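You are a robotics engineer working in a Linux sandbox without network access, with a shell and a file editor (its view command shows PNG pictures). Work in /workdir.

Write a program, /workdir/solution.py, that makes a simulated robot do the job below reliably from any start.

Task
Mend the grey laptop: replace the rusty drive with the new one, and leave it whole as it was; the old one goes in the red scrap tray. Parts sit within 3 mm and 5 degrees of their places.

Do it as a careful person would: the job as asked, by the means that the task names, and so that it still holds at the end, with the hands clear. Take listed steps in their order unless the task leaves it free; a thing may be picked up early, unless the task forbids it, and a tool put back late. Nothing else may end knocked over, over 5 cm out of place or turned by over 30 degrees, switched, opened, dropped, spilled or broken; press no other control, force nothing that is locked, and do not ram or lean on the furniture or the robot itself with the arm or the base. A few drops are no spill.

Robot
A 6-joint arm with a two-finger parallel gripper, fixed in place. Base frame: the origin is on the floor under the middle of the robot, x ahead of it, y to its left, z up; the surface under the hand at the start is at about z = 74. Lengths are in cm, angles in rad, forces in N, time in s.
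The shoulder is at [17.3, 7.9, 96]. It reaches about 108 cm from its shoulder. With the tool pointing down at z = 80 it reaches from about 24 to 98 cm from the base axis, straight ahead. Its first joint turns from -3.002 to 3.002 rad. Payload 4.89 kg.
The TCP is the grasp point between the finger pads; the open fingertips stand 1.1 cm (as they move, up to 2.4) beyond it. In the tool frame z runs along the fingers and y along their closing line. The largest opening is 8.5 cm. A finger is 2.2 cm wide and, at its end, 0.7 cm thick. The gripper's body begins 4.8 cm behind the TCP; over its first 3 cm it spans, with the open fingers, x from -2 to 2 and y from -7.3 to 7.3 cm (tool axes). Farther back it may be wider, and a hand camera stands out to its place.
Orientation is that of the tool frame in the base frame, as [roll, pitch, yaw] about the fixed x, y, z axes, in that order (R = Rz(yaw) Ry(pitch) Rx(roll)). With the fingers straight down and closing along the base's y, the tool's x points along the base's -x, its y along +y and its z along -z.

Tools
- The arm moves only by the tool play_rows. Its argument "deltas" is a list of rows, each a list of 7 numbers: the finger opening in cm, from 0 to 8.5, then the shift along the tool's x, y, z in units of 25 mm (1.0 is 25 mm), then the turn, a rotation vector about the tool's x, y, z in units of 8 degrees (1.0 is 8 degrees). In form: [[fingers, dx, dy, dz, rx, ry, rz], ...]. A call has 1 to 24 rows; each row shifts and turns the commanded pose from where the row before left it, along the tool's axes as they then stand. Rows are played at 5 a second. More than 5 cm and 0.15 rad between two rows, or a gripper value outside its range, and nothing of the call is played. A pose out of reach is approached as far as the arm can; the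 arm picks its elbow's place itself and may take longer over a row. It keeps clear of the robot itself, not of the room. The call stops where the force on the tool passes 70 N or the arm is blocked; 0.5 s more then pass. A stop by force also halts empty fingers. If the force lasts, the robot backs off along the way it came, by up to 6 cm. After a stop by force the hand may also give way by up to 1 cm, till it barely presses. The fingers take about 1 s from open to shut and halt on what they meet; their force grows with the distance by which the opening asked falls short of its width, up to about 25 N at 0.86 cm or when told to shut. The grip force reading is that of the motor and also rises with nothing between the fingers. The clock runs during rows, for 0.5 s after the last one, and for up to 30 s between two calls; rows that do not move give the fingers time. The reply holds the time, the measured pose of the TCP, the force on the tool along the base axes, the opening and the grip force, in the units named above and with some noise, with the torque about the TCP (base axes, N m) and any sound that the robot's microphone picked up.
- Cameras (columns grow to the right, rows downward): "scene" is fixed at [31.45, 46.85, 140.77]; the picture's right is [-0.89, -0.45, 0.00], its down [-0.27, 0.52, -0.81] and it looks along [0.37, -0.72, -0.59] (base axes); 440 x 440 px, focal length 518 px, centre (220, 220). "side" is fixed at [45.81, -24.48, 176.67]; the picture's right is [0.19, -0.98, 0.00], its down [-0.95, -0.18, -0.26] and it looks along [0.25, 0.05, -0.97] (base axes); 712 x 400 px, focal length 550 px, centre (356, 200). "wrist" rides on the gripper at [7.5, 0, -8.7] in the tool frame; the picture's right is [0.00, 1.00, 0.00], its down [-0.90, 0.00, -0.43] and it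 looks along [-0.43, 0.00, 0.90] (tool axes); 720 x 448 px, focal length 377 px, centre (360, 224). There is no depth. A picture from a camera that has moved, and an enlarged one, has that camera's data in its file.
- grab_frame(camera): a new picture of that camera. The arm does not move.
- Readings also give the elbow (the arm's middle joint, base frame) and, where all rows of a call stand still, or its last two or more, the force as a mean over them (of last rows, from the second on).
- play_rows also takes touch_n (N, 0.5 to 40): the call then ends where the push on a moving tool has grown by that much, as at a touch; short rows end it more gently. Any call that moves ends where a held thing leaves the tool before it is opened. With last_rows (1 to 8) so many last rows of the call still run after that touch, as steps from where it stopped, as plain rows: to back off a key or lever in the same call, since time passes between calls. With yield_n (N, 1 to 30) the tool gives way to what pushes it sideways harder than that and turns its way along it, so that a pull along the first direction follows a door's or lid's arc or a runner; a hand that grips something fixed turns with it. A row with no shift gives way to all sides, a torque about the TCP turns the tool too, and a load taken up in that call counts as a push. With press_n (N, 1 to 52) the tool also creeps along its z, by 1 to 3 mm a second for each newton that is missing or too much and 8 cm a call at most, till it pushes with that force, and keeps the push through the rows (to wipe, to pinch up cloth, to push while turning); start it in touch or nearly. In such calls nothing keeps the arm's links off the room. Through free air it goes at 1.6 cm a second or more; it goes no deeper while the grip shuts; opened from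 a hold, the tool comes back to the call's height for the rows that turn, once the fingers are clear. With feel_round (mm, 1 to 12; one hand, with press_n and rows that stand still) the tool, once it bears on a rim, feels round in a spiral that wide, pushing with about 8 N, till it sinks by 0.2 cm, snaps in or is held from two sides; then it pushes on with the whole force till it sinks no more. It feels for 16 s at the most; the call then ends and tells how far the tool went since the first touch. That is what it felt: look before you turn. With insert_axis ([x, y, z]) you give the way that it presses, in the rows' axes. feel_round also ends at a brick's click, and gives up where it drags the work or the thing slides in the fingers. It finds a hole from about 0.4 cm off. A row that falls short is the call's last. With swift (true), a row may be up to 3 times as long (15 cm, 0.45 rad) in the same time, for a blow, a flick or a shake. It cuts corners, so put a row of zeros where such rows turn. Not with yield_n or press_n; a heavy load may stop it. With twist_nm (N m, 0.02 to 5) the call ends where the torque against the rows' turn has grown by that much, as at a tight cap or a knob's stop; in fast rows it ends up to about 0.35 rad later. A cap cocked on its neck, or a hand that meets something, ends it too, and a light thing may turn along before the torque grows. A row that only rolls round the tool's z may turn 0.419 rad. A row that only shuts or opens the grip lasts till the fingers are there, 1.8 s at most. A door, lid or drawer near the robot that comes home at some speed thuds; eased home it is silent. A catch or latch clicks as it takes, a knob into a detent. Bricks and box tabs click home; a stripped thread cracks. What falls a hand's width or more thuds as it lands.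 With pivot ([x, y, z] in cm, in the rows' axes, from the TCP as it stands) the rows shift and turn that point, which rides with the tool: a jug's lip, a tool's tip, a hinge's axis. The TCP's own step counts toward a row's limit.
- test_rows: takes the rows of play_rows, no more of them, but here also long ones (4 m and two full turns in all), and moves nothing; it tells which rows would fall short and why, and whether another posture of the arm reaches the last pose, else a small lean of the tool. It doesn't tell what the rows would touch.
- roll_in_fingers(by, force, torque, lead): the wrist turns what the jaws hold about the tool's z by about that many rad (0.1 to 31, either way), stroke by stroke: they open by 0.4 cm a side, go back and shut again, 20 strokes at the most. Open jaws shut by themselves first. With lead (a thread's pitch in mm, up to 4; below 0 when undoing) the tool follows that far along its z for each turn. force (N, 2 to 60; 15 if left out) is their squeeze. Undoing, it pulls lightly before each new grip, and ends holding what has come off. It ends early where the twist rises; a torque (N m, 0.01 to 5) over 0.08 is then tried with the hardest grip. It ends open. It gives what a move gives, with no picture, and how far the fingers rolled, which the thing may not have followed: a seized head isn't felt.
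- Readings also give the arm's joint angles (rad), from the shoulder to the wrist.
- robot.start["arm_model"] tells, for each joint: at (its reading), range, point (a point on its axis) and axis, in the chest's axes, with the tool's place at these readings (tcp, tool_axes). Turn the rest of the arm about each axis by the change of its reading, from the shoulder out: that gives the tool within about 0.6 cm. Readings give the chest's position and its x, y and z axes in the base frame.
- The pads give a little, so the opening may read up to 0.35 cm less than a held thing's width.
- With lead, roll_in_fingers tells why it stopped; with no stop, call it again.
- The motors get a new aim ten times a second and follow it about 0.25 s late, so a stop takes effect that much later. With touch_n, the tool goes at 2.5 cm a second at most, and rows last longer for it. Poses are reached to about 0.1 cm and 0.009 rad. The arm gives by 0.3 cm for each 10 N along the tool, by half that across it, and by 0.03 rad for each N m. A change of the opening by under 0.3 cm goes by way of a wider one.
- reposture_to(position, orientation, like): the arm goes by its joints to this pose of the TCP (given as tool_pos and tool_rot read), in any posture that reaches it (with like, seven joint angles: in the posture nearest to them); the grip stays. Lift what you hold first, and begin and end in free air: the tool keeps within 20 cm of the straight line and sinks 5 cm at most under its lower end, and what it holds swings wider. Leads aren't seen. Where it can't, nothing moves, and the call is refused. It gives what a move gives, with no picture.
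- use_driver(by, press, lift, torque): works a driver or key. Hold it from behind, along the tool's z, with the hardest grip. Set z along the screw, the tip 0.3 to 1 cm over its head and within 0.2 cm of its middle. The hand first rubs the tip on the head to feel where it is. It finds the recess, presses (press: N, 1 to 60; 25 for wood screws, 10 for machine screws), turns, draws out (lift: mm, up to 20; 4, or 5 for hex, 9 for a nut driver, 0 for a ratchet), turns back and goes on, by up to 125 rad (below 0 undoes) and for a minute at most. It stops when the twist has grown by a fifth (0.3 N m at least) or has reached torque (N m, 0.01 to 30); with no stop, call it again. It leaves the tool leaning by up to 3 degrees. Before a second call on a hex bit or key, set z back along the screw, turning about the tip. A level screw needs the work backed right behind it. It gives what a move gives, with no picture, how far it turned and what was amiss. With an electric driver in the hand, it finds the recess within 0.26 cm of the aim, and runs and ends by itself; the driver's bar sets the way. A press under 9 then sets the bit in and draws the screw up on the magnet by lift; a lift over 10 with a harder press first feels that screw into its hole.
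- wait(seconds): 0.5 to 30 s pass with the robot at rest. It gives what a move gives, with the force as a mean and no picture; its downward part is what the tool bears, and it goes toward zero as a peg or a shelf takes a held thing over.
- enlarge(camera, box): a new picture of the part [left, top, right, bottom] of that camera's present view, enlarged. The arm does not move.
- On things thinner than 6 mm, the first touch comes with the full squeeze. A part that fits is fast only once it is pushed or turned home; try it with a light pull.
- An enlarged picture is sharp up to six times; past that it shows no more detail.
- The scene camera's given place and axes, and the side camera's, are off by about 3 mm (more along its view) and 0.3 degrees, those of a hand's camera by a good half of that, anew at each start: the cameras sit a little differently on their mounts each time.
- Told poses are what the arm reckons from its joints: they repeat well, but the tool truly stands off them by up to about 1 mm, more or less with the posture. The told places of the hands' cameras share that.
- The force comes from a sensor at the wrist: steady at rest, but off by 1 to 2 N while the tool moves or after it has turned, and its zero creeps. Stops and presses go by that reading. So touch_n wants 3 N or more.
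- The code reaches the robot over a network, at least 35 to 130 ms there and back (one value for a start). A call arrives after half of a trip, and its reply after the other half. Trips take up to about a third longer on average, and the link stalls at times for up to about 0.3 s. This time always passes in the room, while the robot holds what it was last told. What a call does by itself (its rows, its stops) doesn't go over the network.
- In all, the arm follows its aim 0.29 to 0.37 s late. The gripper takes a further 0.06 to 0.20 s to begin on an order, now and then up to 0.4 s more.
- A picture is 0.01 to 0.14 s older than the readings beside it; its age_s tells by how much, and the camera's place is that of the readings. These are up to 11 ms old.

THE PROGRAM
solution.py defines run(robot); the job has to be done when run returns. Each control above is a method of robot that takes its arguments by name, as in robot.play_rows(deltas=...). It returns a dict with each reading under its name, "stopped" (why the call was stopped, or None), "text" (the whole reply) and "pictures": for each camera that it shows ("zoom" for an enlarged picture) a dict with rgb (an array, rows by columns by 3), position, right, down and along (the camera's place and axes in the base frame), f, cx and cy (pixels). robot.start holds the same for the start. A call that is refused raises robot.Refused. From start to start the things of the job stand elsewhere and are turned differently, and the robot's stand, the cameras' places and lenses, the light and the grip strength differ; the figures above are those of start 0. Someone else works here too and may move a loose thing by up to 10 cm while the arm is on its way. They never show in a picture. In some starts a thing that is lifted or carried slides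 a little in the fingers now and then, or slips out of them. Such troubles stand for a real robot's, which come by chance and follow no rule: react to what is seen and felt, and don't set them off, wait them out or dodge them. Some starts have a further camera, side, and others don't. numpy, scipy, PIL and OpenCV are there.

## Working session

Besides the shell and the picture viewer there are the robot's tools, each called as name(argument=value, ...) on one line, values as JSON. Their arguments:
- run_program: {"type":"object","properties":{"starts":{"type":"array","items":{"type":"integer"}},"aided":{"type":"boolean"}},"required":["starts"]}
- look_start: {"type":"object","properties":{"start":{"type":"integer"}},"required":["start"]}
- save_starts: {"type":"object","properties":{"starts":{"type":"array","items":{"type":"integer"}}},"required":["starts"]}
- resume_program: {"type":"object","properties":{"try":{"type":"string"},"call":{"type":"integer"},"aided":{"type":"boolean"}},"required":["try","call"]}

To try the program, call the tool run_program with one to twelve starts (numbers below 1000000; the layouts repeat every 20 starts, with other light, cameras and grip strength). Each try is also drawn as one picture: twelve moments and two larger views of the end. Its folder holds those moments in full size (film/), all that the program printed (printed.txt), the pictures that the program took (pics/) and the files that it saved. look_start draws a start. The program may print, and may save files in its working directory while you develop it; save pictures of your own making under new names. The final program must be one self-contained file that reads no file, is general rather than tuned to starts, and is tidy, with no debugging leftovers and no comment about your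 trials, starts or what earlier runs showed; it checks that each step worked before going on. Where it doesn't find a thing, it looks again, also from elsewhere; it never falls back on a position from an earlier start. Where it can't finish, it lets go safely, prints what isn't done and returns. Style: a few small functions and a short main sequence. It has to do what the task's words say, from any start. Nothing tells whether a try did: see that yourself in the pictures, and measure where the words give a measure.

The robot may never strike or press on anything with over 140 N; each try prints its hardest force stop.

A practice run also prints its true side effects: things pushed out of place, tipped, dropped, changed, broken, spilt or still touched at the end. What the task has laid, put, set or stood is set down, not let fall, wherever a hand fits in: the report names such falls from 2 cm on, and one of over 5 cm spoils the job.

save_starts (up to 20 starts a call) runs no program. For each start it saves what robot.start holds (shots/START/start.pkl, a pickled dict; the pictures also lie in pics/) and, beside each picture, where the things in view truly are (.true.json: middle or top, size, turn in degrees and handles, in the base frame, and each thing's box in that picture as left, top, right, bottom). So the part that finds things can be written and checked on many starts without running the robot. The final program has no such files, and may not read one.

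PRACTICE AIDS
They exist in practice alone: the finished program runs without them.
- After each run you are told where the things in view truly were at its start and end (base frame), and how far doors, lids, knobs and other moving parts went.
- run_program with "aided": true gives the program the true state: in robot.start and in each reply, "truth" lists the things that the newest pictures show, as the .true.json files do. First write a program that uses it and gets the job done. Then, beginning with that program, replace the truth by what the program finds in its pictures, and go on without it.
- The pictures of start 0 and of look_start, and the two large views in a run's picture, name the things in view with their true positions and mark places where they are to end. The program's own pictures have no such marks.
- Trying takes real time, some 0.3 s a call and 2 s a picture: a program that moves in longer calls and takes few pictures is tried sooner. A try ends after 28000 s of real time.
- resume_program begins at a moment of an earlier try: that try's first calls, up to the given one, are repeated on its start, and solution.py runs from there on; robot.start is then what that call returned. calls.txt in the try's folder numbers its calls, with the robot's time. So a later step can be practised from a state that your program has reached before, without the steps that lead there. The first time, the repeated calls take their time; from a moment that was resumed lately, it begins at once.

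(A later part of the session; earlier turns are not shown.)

View /workdir/dev/m_scene_0.png

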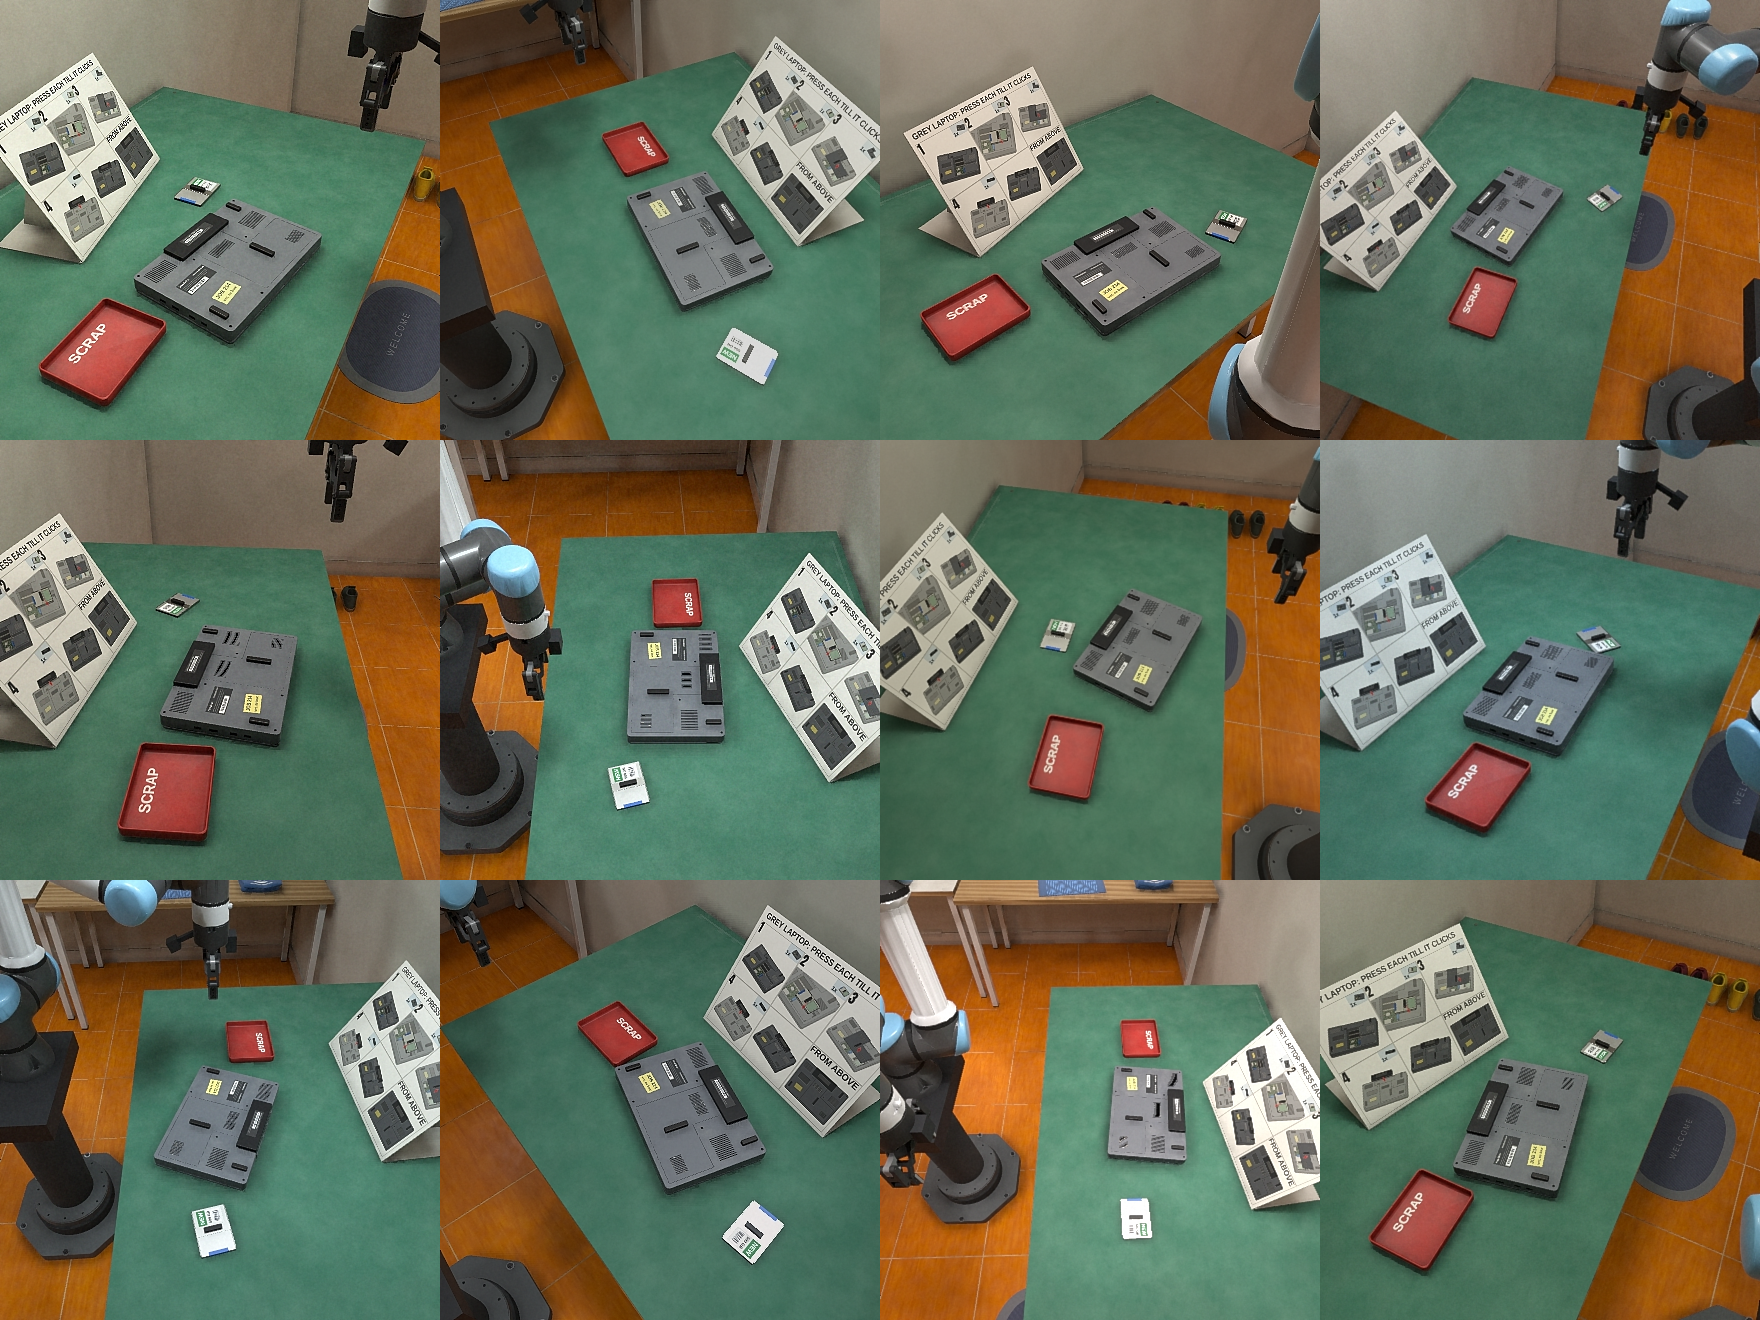

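View /workdir/dev/m_scene_12.png

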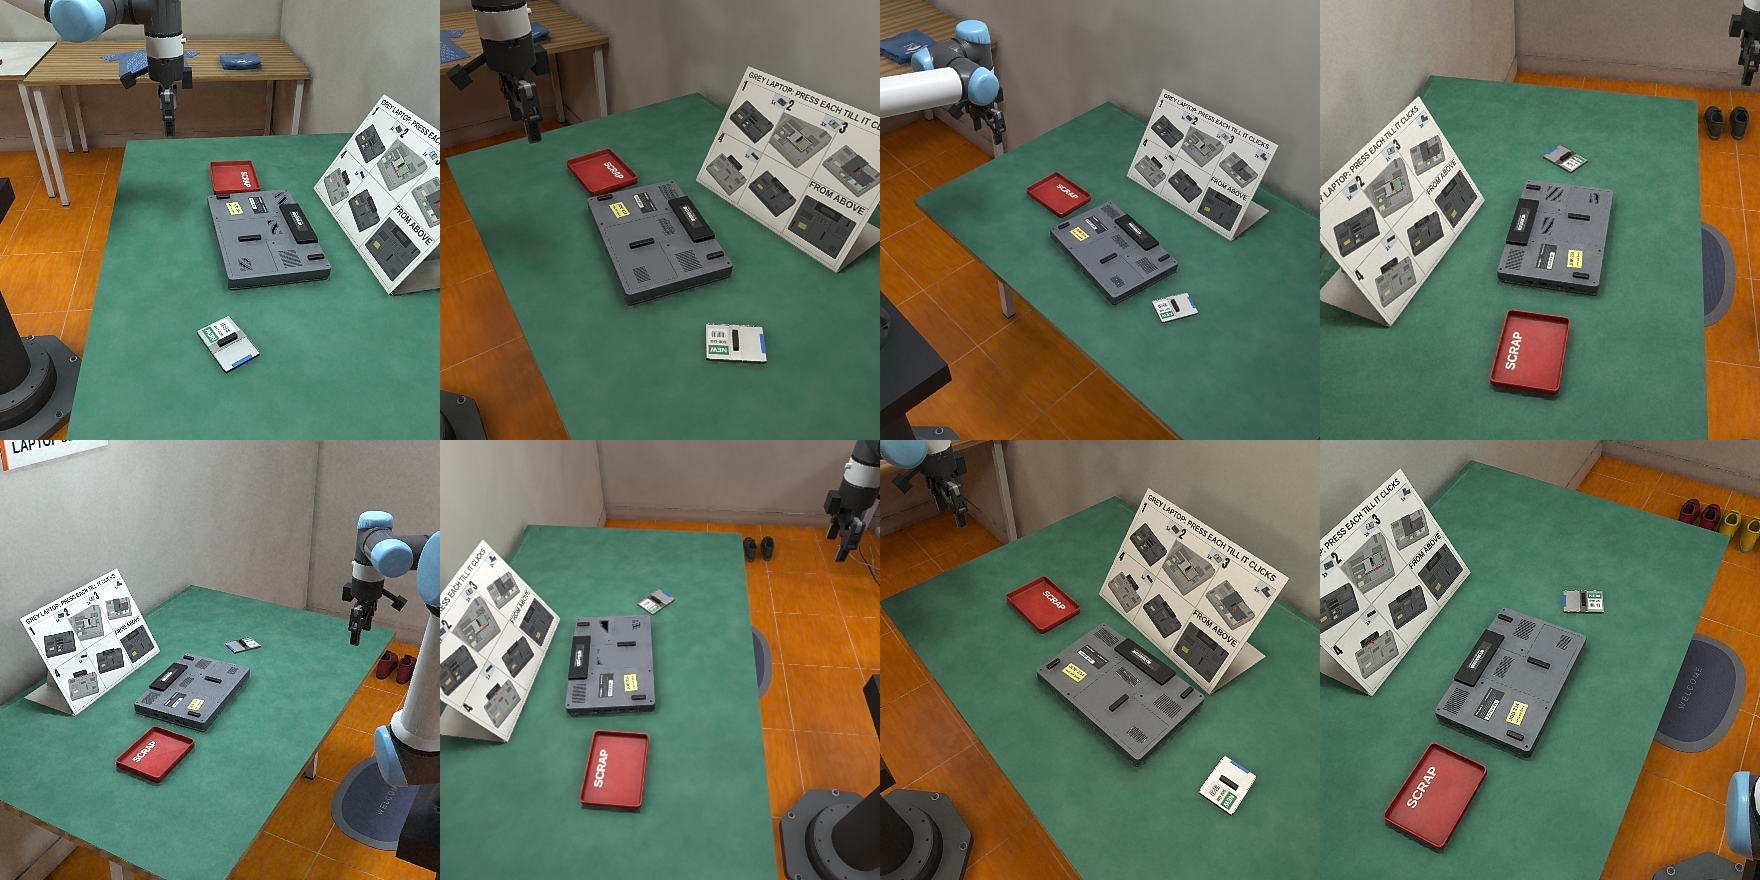

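View /workdir/dev/m_side_0.png

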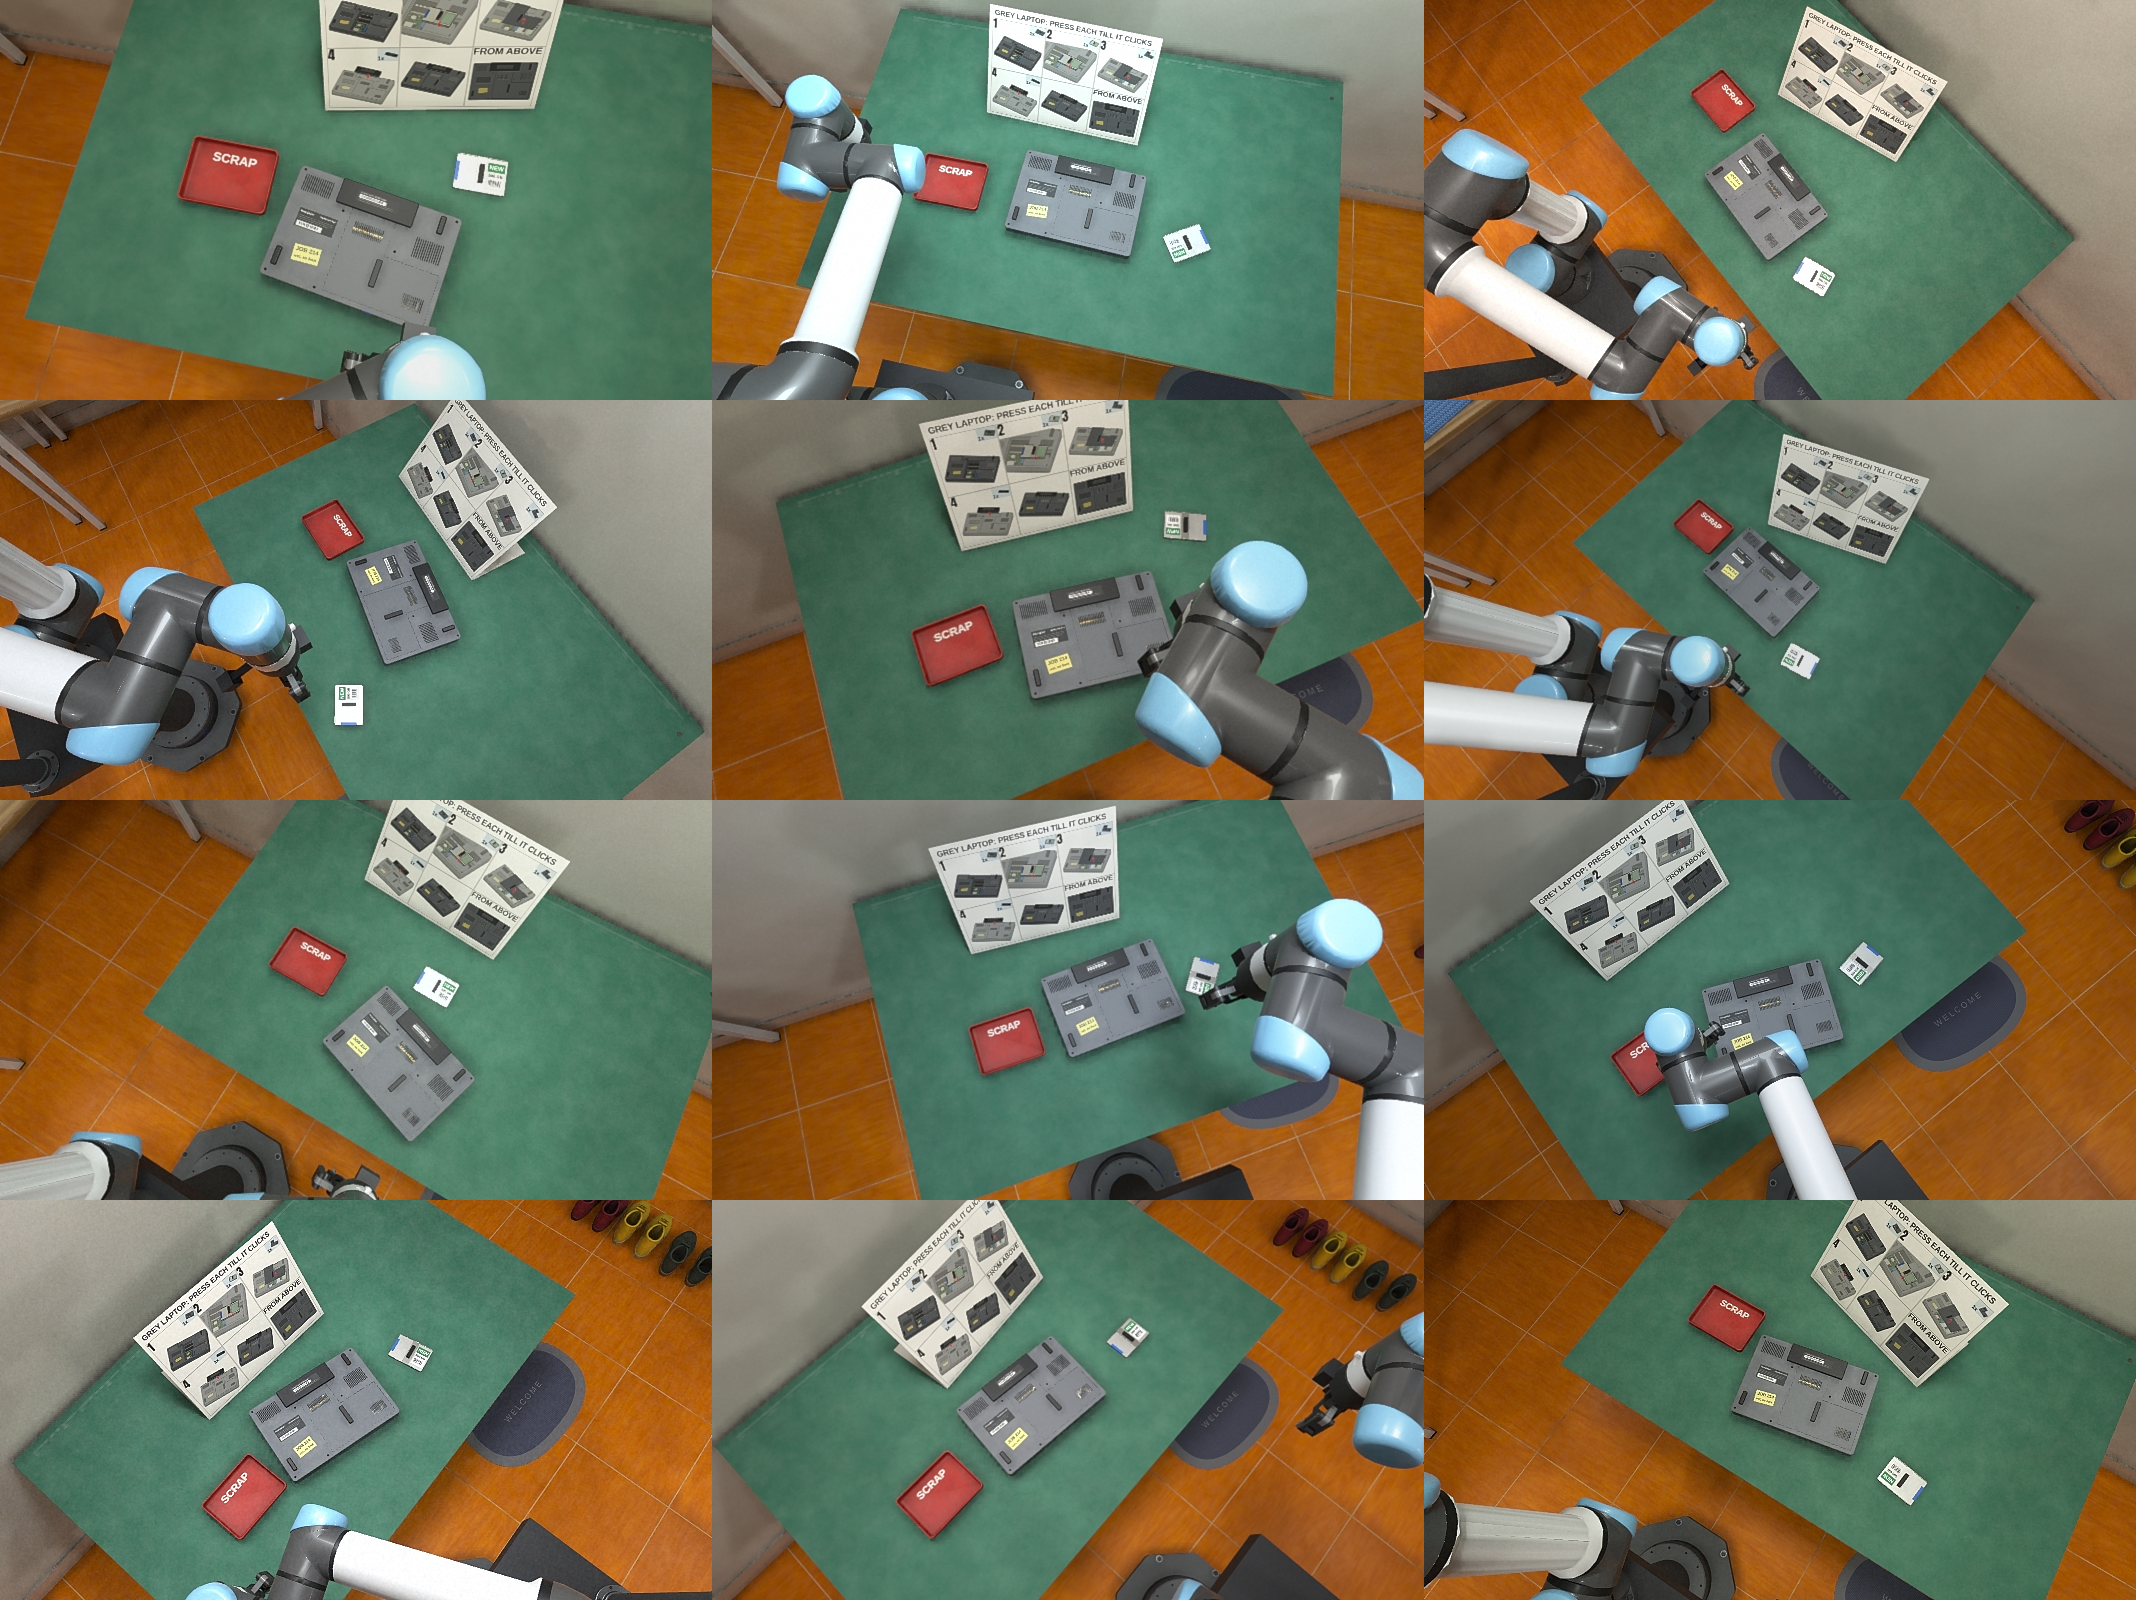

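```bash
cd /workdir; cat > dev/lib.py <<'E'
import numpy as np, pickle
from PIL import Image
from scipy.spatial.transform import Rotation as Rot

def down(yaw_deg, pitch=0.0):
    """yaw: direction of tool x in base; pitch: about tool y"""
    a=np.radians(yaw_deg)
    x=np.array([np.cos(a),np.sin(a),0]); z=np.array([0,0,-1.0])
    return np.column_stack([x,np.cross(z,x),z])@Rot.from_rotvec([0,np.radians(pitch),0]).as_matrix()

class Arm:
    def __init__(s,robot):
        s.r=robot; s.last=robot.start; s.sync(); s.g=8.5 if s.last['finger_force']<3 and s.last['finger_gap']>8 else (0 if s.last['finger_force']>10 else s.last['finger_gap'])
    def sync(s):
        s.p=np.array(s.last['tool_pos'],float); s.R=Rot.from_euler('xyz',s.last['tool_rot']).as_matrix()
    def rows(s,p,R,step=4.0,astep=0.14,g=None):
        p=np.array(p,float)
        rv=Rot.from_matrix(s.R.T@R).as_rotvec()
        n=int(max(1,np.ceil(np.linalg.norm(p-s.p)/step),np.ceil(np.linalg.norm(rv)/astep)))
        out=[];Rc=s.R.copy()
        for i in range(n):
            out.append([float(s.g),*map(float,Rc.T@(p-s.p)/n/2.5),*map(float,np.degrees(rv/n)/8)])
            Rc=Rc@Rot.from_rotvec(rv/n).as_matrix()
        return out
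    def show(s,tag):
        l=s.last
        extra=[x for x in l['text'].split('\n') if not x.startswith(('time','tool_','force:','torque:','finger_','joint','elbow','chest'))]
        print(tag,'t',l['time'],'pos',l['tool_pos'],'rot',l['tool_rot'],'F',l['force'],'T',l['torque'],'gap',l['finger_gap'],l['finger_force'],'stop',l['stopped'],extra)
    def go(s,p,R=None,step=4.0,hold=0,tag='go',**kw):
        R=s.R if R is None else R
        rows=s.rows(p,R,step)+[[float(s.g),0,0,0,0,0,0]]*hold
        for i in range(0,len(rows),24):
            s.last=s.r.play_rows(deltas=rows[i:i+24],**kw)
            if s.last['stopped']: break
        s.show(tag)
        if s.last['stopped'] or kw: s.sync()
        else: s.p=np.array(p,float); s.R=R
        return s.last
    def grip(s,g,n=1):
        s.g=g
        s.last=s.r.play_rows(deltas=[[g,0,0,0,0,0,0]]*n); s.show('grip')
    def pic(s,name,cam='wrist',box=None):
        r=s.r.enlarge(camera=cam,box=box) if box else s.r.grab_frame(camera=cam)
        P=r['pictures']['zoom' if box else cam]
        Image.fromarray(np.asarray(P['rgb'],np.uint8)).save(name+'.png')
        pickle.dump(dict(P,truth=r.get('truth'),tool_pos=s.last['tool_pos'],tool_rot=s.last['tool_rot']),open(name+'.pkl','wb'))
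        return r
def truth(r,name):
    T=r['truth']
    if isinstance(T,dict): T=T['things']
    return [t for t in T if t['name']==name][0]
E
cat > dev/e1.py <<'E'
def run(robot):
    a=Arm(robot)
    print(robot.start['truth'])
    a.pic('card','side',[270,0,460,150])
    a.pic('card1','side',[275,10,365,80])
    a.pic('card2','side',[325,25,395,90])
    a.pic('card3','side',[380,35,450,100])
    a.pic('card4','side',[270,60,340,125])
    c=np.array(truth(robot.start,'grey laptop')['centre'])
    r=a.go([c[0]-3,c[1],100],down(180),hold=2)
    print(r.keys(), r['pictures'].keys(), r['text'])
    a.pic('top')
    a.go([c[0]+3,c[1],95],down(180,25.5),hold=2)
    a.pic('top2')
    a.pic('top2z',box=[180,112,540,336])
    a.go([c[0]+8,c[1],95],down(180,-35),hold=2)
    a.pic('cardw')
E
cat dev/lib.py dev/e1.py > solution.py
```

```text
(no output)
```

run_program(starts=[1], aided=true)

```text
start 1: the program ran to its end; ended at 9 s after 12 calls; force stops 0; side effects: none; picture: runs/002_start1/film.png
truly, at the start (base frame, cm): grey laptop middle [62.9, -22.1, 76.1], turned -93.0 degrees; new drive middle [58.2, -51.1, 74.9], turned 121.0 degrees; grey bay cover middle [60.8, -27.6, 77.6], turned -93.0 degrees; slim battery middle [71.3, -22.5, 77.3], turned -93.0 degrees; rusty drive middle [57.1, -30.7, 76.1], turned -93.0 degrees; scrap top [62.3, 11.0, 74.4], turned -90.0 degrees; red scrap tray middle [62.3, 11.0, 75.1], turned -90.0 degrees
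truly, at the end (base frame, cm): grey laptop middle [62.9, -22.1, 76.1], turned -93.0 degrees; new drive middle [58.2, -51.1, 74.9], turned 121.0 degrees; grey bay cover middle [60.8, -27.6, 77.6], turned -93.0 degrees; slim battery middle [71.3, -22.5, 77.3], turned -93.0 degrees; rusty drive middle [57.1, -30.7, 76.1], turned -93.0 degrees; scrap top [62.3, 11.0, 74.4], turned -90.0 degrees; small memory module middle [67.1, -22.6, 75.6], turned -93.0 degrees; small memory module middle [63.7, -22.4, 75.6], turned -93.0 degrees; leaflet middle [93.1, -14.2, 87.3], turned -93.0 degrees; red scrap tray middle [62.3, 11.0, 75.1], turned -90.0 degrees
[{'name': 'grey laptop', 'centre': [62.9, -22.1, 76.1], 'size': [32.0, 22.2, 4.2], 'yaw': -93.0, 'tilt': 0, 'foot_top_z': [74.0, 78.2]}, {'name': 'new drive', 'centre': [58.2, -51.1, 74.9], 'size': [10.0, 7.2, 1.8], 'yaw': 121.0, 'tilt': 0, 'foot_top_z': [74.0, 75.7]}, {'name': 'grey bay cover', 'centre': [60.8, -27.6, 77.6], 'size': [19.0, 16.5, 1.1], 'yaw': -93.0, 'tilt': 0, 'foot_top_z': [77.1, 78.2]}, {'name': 'slim battery', 'centre': [71.3, -22.5, 77.3], 'size': [14.8, 4.9, 2.1], 'yaw': -93.0, 'tilt': 0, 'foot_top_z': [76.2, 78.3]}, {'name': 'rusty drive', 'centre': [57.1, -30.7, 76.1], 'size': [10.0, 7.2, 1.8], 'yaw': -93.0, 'tilt': 0, 'foot_top_z': [75.2, 77.0]}, {'name': 'scrap', 'top': [62.3, 11.0, 74.4], 'size': [16.4, 12.4], 'yaw': -90.0}, {'name': 'red scrap tray', 'centre': [62.3, 11.0, 75.1], 'size': [17.0, 13.0, 2.2], 'yaw': -90.0, 'tilt': 0, 'foot_top_z': [74.0, 76.2]}]
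go t 4.1 pos [59.89, -22.08, 99.96] rot [3.14, 0.0, -3.141] F [0.1, 0.7, 0.3] T [-0.13, 0.01, -0.03] gap 8.52 0.2 stop None ['mean force: [0.3, -0.36, 0.28]']
dict_keys(['stopped', 'text', 'time', 'tool_pos', 'tool_rot', 'force', 'mean force', 'torque', 'finger_gap', 'finger_force', 'joint angles', 'elbow', "joints allow a turn about the tool's z of", 'chest position', 'chest axes', 'truth', 'pictures']) dict_keys([]) time: 4.1
tool_pos: [59.89, -22.08, 99.96]
tool_rot: [3.14, 0.0, -3.141]
force: [0.1, 0.7, 0.3]
mean force: [0.3, -0.36, 0.28]
torque: [-0.13, 0.01, -0.03]
finger_gap: 8.52
finger_force: 0.2
joint angles: [-0.621, 0.232, 0.0, 1.682, 1.913, 1.571, -0.621]
elbow: [14.4, -5.1, 137.4]
joints allow a turn about the tool's z of: [3.665, -2.443]
chest position: [0.0, -0.01, 96.01]
chest axes: [[1.0, -0.0001, 0.0], [0.0001, 1.0, 0.0], [0.0, 0.0, 1.0]]
go t 6.2 pos [65.82, -22.0, 94.98] rot [3.141, -0.441, -3.142] F [0.0, -0.1, -0.1] T [0.01, 0.02, -0.03] gap 8.52 0.1 stop None ['mean force: [-0.21, -0.37, 0.37]']
go t 9.2 pos [70.88, -22.02, 95.0] rot [-3.14, 0.609, -3.142] F [0.3, 0.5, 0.6] T [-0.07, 0.09, -0.07] gap 8.52 0.0 stop None ['mean force: [0.59, 0.59, 1.08]']
```

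```bash
cd /workdir; ls -R runs | head -60; cat runs/002_start1/calls.txt; python3 -c "
from PIL import Image
import glob
for f in glob.glob('runs/002_start1/*.png'): print(f,Image.open(f).size)"
```

```text
runs:
002_start1

runs/002_start1:
calls.txt
card.pkl
card.png
card1.pkl
card1.png
card2.pkl
card2.png
card3.pkl
card3.png
card4.pkl
card4.png
cardw.pkl
cardw.png
film
film.png
pics
printed.txt
solution.py
top.pkl
top.png
top2.pkl
top2.png
top2z.pkl
top2z.png

runs/002_start1/film:
00_0s.png
01_0s.png
02_0s.png
03_6s.png
04_6s.png
05_6s.png
06_6s.png
07_6s.png
08_6s.png
09_9s.png
10_9s.png
11_9s.png

runs/002_start1/pics:
000_scene.json
000_scene.png
000_side.json
000_side.png
000_wrist.json
000_wrist.png
001_zoom.json
001_zoom.png
002_zoom.json
002_zoom.png
003_zoom.json
003_zoom.png
004_zoom.json
004_zoom.png
005_zoom.json
005_zoom.png
1 0.0 s enlarge
2 0.2 s enlarge
3 0.4 s enlarge
4 0.6 s enlarge
5 0.7 s enlarge
6 4.1 s play_rows
7 4.2 s grab_frame
8 6.2 s play_rows
9 6.2 s grab_frame
10 6.4 s enlarge
11 9.2 s play_rows
12 9.3 s grab_frame
runs/002_start1/cardw.png (720, 448)
runs/002_start1/top.png (720, 448)
runs/002_start1/top2.png (720, 448)
runs/002_start1/card4.png (712, 400)
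runs/002_start1/top2z.png (720, 448)
runs/002_start1/card2.png (712, 400)
runs/002_start1/card.png (712, 400)
runs/002_start1/card1.png (712, 400)
runs/002_start1/card3.png (712, 400)
runs/002_start1/film.png (1280, 1000)
```

View /workdir/runs/002_start1/card.png

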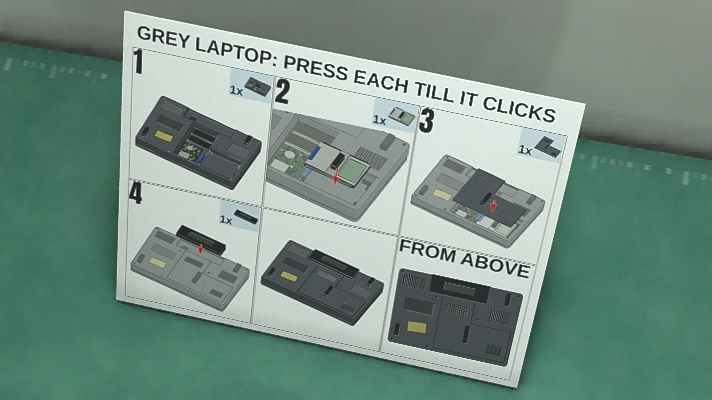

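View /workdir/runs/002_start1/top2.png

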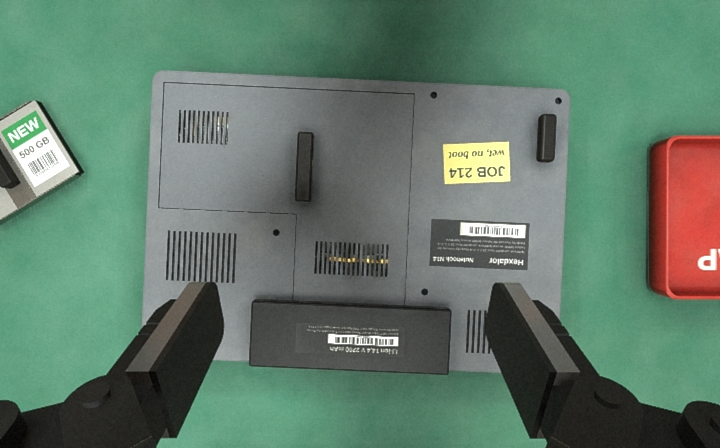

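View /workdir/runs/002_start1/cardw.png

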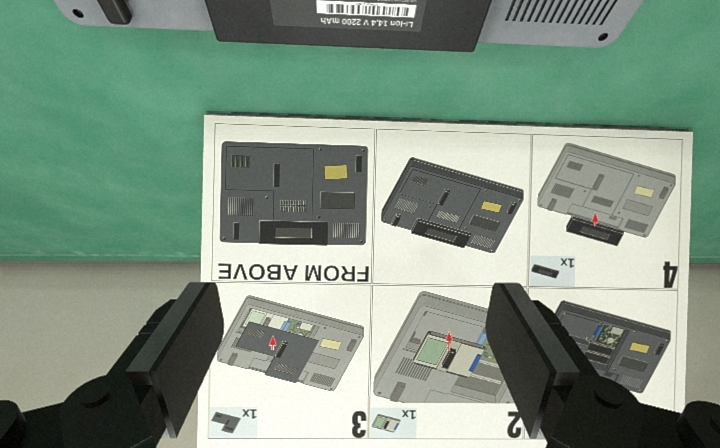

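```bash
cd /workdir; cat > dev/mont.py <<'E'
import sys
from PIL import Image
out=sys.argv[1]; n=int(sys.argv[2]); ims=[Image.open(f).convert('RGB') for f in sys.argv[3:]]
w=max(i.size[0] for i in ims);h=max(i.size[1] for i in ims)
M=Image.new('RGB',(w*n,h*((len(ims)+n-1)//n)))
for j,i in enumerate(ims): M.paste(i,((j%n)*w,(j//n)*h))
M.save(out)
E
cd runs/002_start1; python3 ../../dev/mont.py ../../dev/v.png 2 card1.png card2.png card3.png card4.png; python3 -c "
import pickle
for n in ['top2','top2z']:
    d=pickle.load(open(n+'.pkl','rb'));d.pop('rgb');d.pop('truth');print(d)"
```

```text
{'position': array([ 62.78, -21.9 , 106.1 ]), 'right': array([2.0e-04, 1.0e+00, 1.1e-03]), 'down': array([ 1.0e+00, -2.0e-04,  4.5e-03]), 'along': array([ 0.0045,  0.0011, -1.    ]), 'f': 377.3, 'cx': 360.0, 'cy': 224.0, 'age_s': 0.052, 'tool_pos': [65.82, -22.0, 94.98], 'tool_rot': [3.141, -0.441, -3.142]}
{'position': array([ 62.78, -21.91, 106.1 ]), 'right': array([3.0e-04, 1.0e+00, 1.2e-03]), 'down': array([ 1.0e+00, -3.0e-04,  4.7e-03]), 'along': array([ 0.0047,  0.0012, -1.    ]), 'f': 754.6, 'cx': 360.0, 'cy': 224.0, 'age_s': 0.039, 'tool_pos': [65.82, -22.0, 94.98], 'tool_rot': [3.141, -0.441, -3.142]}
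```

View /workdir/dev/v.png

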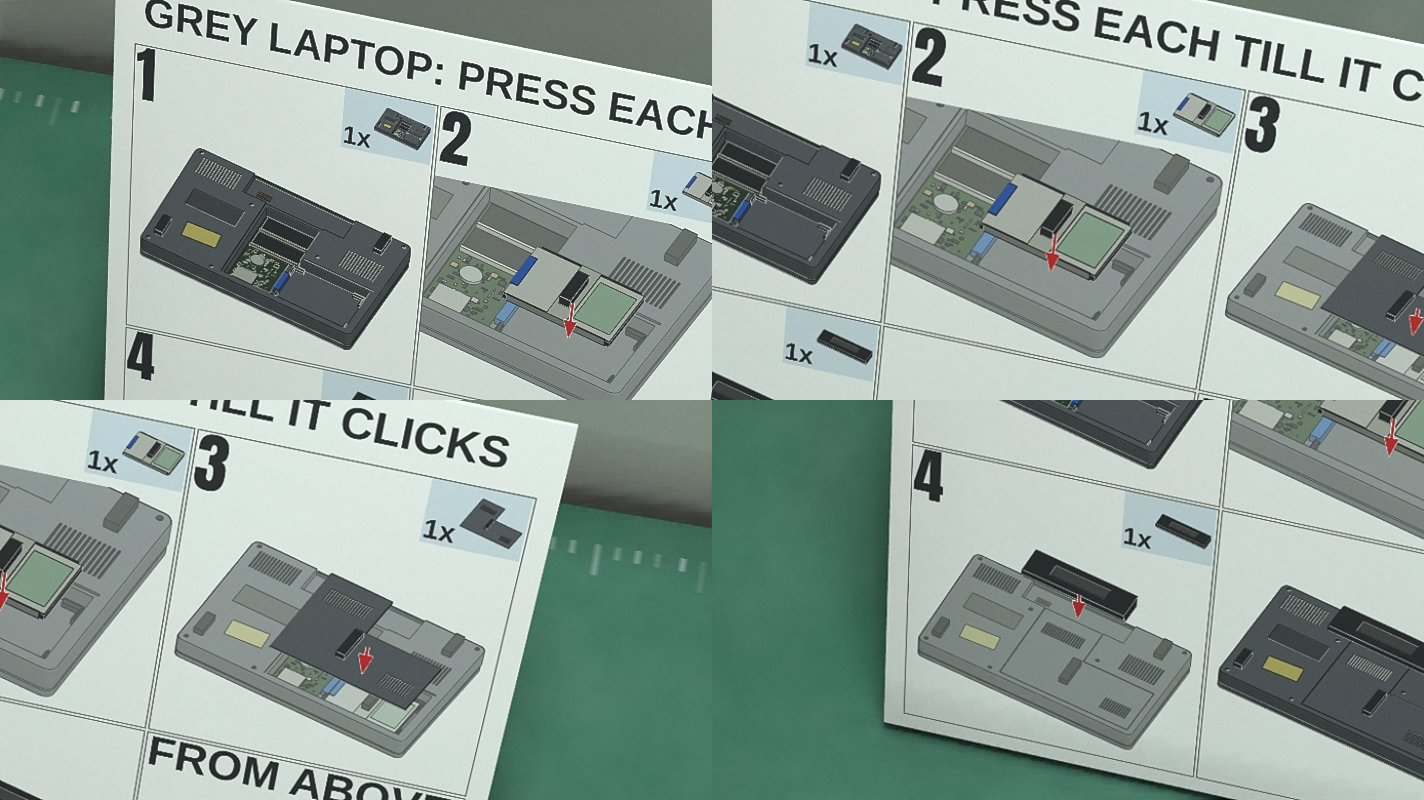

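```bash
cd /workdir; cat > dev/e2.py <<'E'
def run(robot):
    a=Arm(robot)
    L=truth(robot.start,'grey laptop'); c=np.array(L['centre'][:2]); yaw=L['yaw']
    u=np.array([np.cos(np.radians(yaw)),np.sin(np.radians(yaw))]); v=np.array([-u[1],u[0]])
    W=lambda a,b,z: np.array([*(c+a*u+b*v),z])
    a.go([45,-20,100],down(180),hold=2)
    for g in (8.5,4.9,1.0):
        a.go([45,-20,78],hold=1)
        a.grip(g)
        a.go([45,-20,74.5],step=0.15,touch_n=3,tag='touch%.1f'%g)
        a.go([45,-20,78],down(180),hold=2)
    a.grip(8.5)
    k=0
    for yw,pt in ((180,25.5),(180,0),(90,0),(270,0),(270,25.5)):
        R=down(yaw+90+yw,pt)
        cam=R@np.array([7.5,0,-8.7]); al=R@np.array([-0.43,0,0.903])
        p=W(0,0,77.3)-al*30-cam
        a.go([*a.p[:2],max(a.p[2],90)])
        a.go(p,R,hold=2); a.pic('lap%d'%k); k+=1
    R=down(yaw)
    a.g=6.5
    a.go(W(0,8.4,85),R,hold=2); a.pic('bat_above')
    a.go(W(0,8.4,79.65),R,step=1,hold=2); a.pic('bat_at')
    a.grip(0); a.pic('bat_grip')
    for i in range(8):
        a.go(a.p+[0,0,0.15],hold=2,tag='lift')
    a.go(a.p+[0,0,3],step=1,hold=2); a.pic('bat_up')
    a.pic('bat_up_s','scene',[170,150,350,330])
E
cat dev/lib.py dev/e2.py > solution.py
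```

```text
(no output)
```

run_program(starts=[1], aided=true)

```text
start 1: the program ran to its end; ended at 69 s after 47 calls; force stops 0; side effects: gl battery is still touched; picture: runs/003_start1/film.png
truly, at the start (base frame, cm): grey laptop middle [62.9, -22.1, 76.1], turned -93.0 degrees; new drive middle [58.2, -51.1, 74.9], turned 121.0 degrees; grey bay cover middle [60.8, -27.6, 77.6], turned -93.0 degrees; slim battery middle [71.3, -22.5, 77.3], turned -93.0 degrees; rusty drive middle [57.1, -30.7, 76.1], turned -93.0 degrees; scrap top [62.3, 11.0, 74.4], turned -90.0 degrees; red scrap tray middle [62.3, 11.0, 75.1], turned -90.0 degrees
truly, at the end (base frame, cm): grey laptop middle [62.9, -22.1, 76.1], turned -93.0 degrees; new drive middle [58.2, -51.1, 74.9], turned 121.0 degrees; grey bay cover middle [60.8, -27.6, 77.6], turned -93.0 degrees; slim battery middle [71.3, -22.5, 81.4], turned -93.0 degrees; rusty drive middle [57.1, -30.7, 76.1], turned -93.0 degrees; scrap top [62.3, 11.0, 74.4], turned -90.0 degrees; small memory module middle [67.1, -22.6, 75.6], turned -93.0 degrees; small memory module middle [63.7, -22.4, 75.6], turned -93.0 degrees; leaflet middle [93.1, -14.2, 87.3], turned -93.0 degrees; red scrap tray middle [62.3, 11.0, 75.1], turned -90.0 degrees
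 t 46.9 pos [62.63, -27.53, 95.66] rot [3.138, 0.005, -1.627] F [0.6, 0.4, -0.7] T [-0.03, 0.08, 0.02] gap 8.52 0.1 stop None ['mean force: [0.56, 0.43, -0.7]']
go t 47.9 pos [62.63, -27.53, 95.66] rot [3.138, 0.005, -1.627] F [0.9, 0.7, -0.7] T [-0.1, 0.12, 0.02] gap 8.52 0.0 stop None ['mean force: [0.84, 0.59, -0.61]']
go t 49.8 pos [63.04, -19.12, 96.22] rot [-3.14, -0.443, -1.623] F [0.8, -0.7, -0.8] T [0.05, 0.13, -0.03] gap 8.52 0.1 stop None ['mean force: [0.19, -0.58, -0.6]']
go t 51.8 pos [71.28, -22.53, 85.02] rot [3.141, 0.002, -1.625] F [0.3, 0.2, -0.3] T [-0.01, 0.08, 0.05] gap 6.53 0.0 stop None ['mean force: [1.06, 0.22, -1.15]']
go t 54.3 pos [71.34, -22.53, 79.66] rot [3.141, 0.002, -1.625] F [1.0, 0.2, -0.8] T [-0.03, 0.17, 0.05] gap 6.53 0.1 stop None ['mean force: [0.9, -0.08, -1.05]']
grip t 56.5 pos [71.27, -22.53, 79.7] rot [3.138, 0.002, -1.625] F [0.4, -0.6, -1.5] T [0.04, 0.1, 0.04] gap 4.91 26.5 stop None ['mean force: [0.15, -0.23, -1.09]']
lift t 58.0 pos [71.27, -22.53, 79.7] rot [3.138, 0.002, -1.625] F [0.3, -0.6, -4.3] T [0.08, 0.06, 0.03] gap 4.91 26.8 stop None ['mean force: [0.63, -0.54, -3.88]']
lift t 59.2 pos [71.27, -22.53, 79.7] rot [3.138, 0.002, -1.625] F [0.2, -0.5, -7.0] T [0.06, 0.06, 0.04] gap 4.91 27.1 stop None ['mean force: [0.46, -0.68, -6.92]']
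lift t 60.5 pos [71.26, -22.53, 79.86] rot [3.138, 0.002, -1.625] F [-0.6, -0.2, -7.8] T [0.0, -0.01, 0.05] gap 4.91 26.5 stop None ['mean force: [-0.57, -0.04, -7.91]']
lift t 61.7 pos [71.27, -22.55, 80.03] rot [3.138, 0.002, -1.625] F [0.4, -0.1, -8.6] T [0.02, 0.12, 0.02] gap 4.91 27.1 stop None ['mean force: [0.13, 0.02, -8.39]']
lift t 62.9 pos [71.3, -22.54, 80.31] rot [3.138, 0.002, -1.625] F [0.4, 0.4, -3.8] T [0.01, 0.16, 0.02] gap 4.91 26.5 stop None ['mean force: [0.52, 0.22, -4.81]']
lift t 64.2 pos [71.29, -22.55, 80.43] rot [3.138, 0.002, -1.625] F [0.6, 0.2, -3.6] T [-0.01, 0.14, 0.04] gap 4.91 26.7 stop None ['mean force: [0.68, 0.02, -4.14]']
lift t 65.4 pos [71.29, -22.53, 80.59] rot [3.138, 0.002, -1.625] F [1.0, -0.1, -2.5] T [0.05, 0.17, 0.03] gap 4.91 27.0 stop None ['mean force: [0.63, -0.16, -2.94]', 'heard: pop']
lift t 66.7 pos [71.3, -22.54, 80.76] rot [3.138, 0.002, -1.625] F [0.5, 0.5, -3.1] T [-0.05, 0.08, 0.03] gap 4.91 27.0 stop None ['mean force: [0.64, 0.42, -3.02]']
go t 68.3 pos [71.28, -22.51, 83.84] rot [3.138, 0.002, -1.625] F [0.7, 0.4, -3.3] T [-0.04, 0.11, 0.03] gap 4.91 26.4 stop None ['mean force: [0.62, 0.31, -3.37]']
```

```bash
cd /workdir/runs/003_start1; grep touch printed.txt; python3 ../../dev/mont.py ../../dev/v.png 2 bat_above.png bat_grip.png bat_up.png bat_up_s.png
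```

```text
touch8.5 t 11.0 pos [45.0, -19.96, 75.04] rot [-3.141, 0.0, -3.141] F [-0.3, 0.0, 1.5] T [0.0, -0.04, 0.0] gap 8.52 0.1 stop stopped in row 22: the force on the tool changed by as much as was asked; the commanded pose now lies on the row's line, as far along as the tool got ["stopped in row 22: the force on the tool changed by as much as was asked; the commanded pose now lies on the row's line, as far along as the tool got"]
touch4.9 t 18.4 pos [45.0, -19.97, 76.07] rot [-3.141, 0.0, -3.141] F [-0.5, 0.4, 2.7] T [0.02, 0.06, -0.02] gap 4.91 0.0 stop stopped in row 16: the force on the tool changed by as much as was asked; the commanded pose now lies on the row's line, as far along as the tool got ["stopped in row 16: the force on the tool changed by as much as was asked; the commanded pose now lies on the row's line, as far along as the tool got"]
touch1.0 t 25.2 pos [44.98, -20.04, 76.4] rot [-3.141, 0.0, -3.141] F [-0.7, 0.1, 0.3] T [-0.02, -0.07, 0.0] gap 1.04 0.0 stop stopped in row 13: the force on the tool changed by as much as was asked; the commanded pose now lies on the row's line, as far along as the tool got ["stopped in row 13: the force on the tool changed by as much as was asked; the commanded pose now lies on the row's line, as far along as the tool got"]
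```

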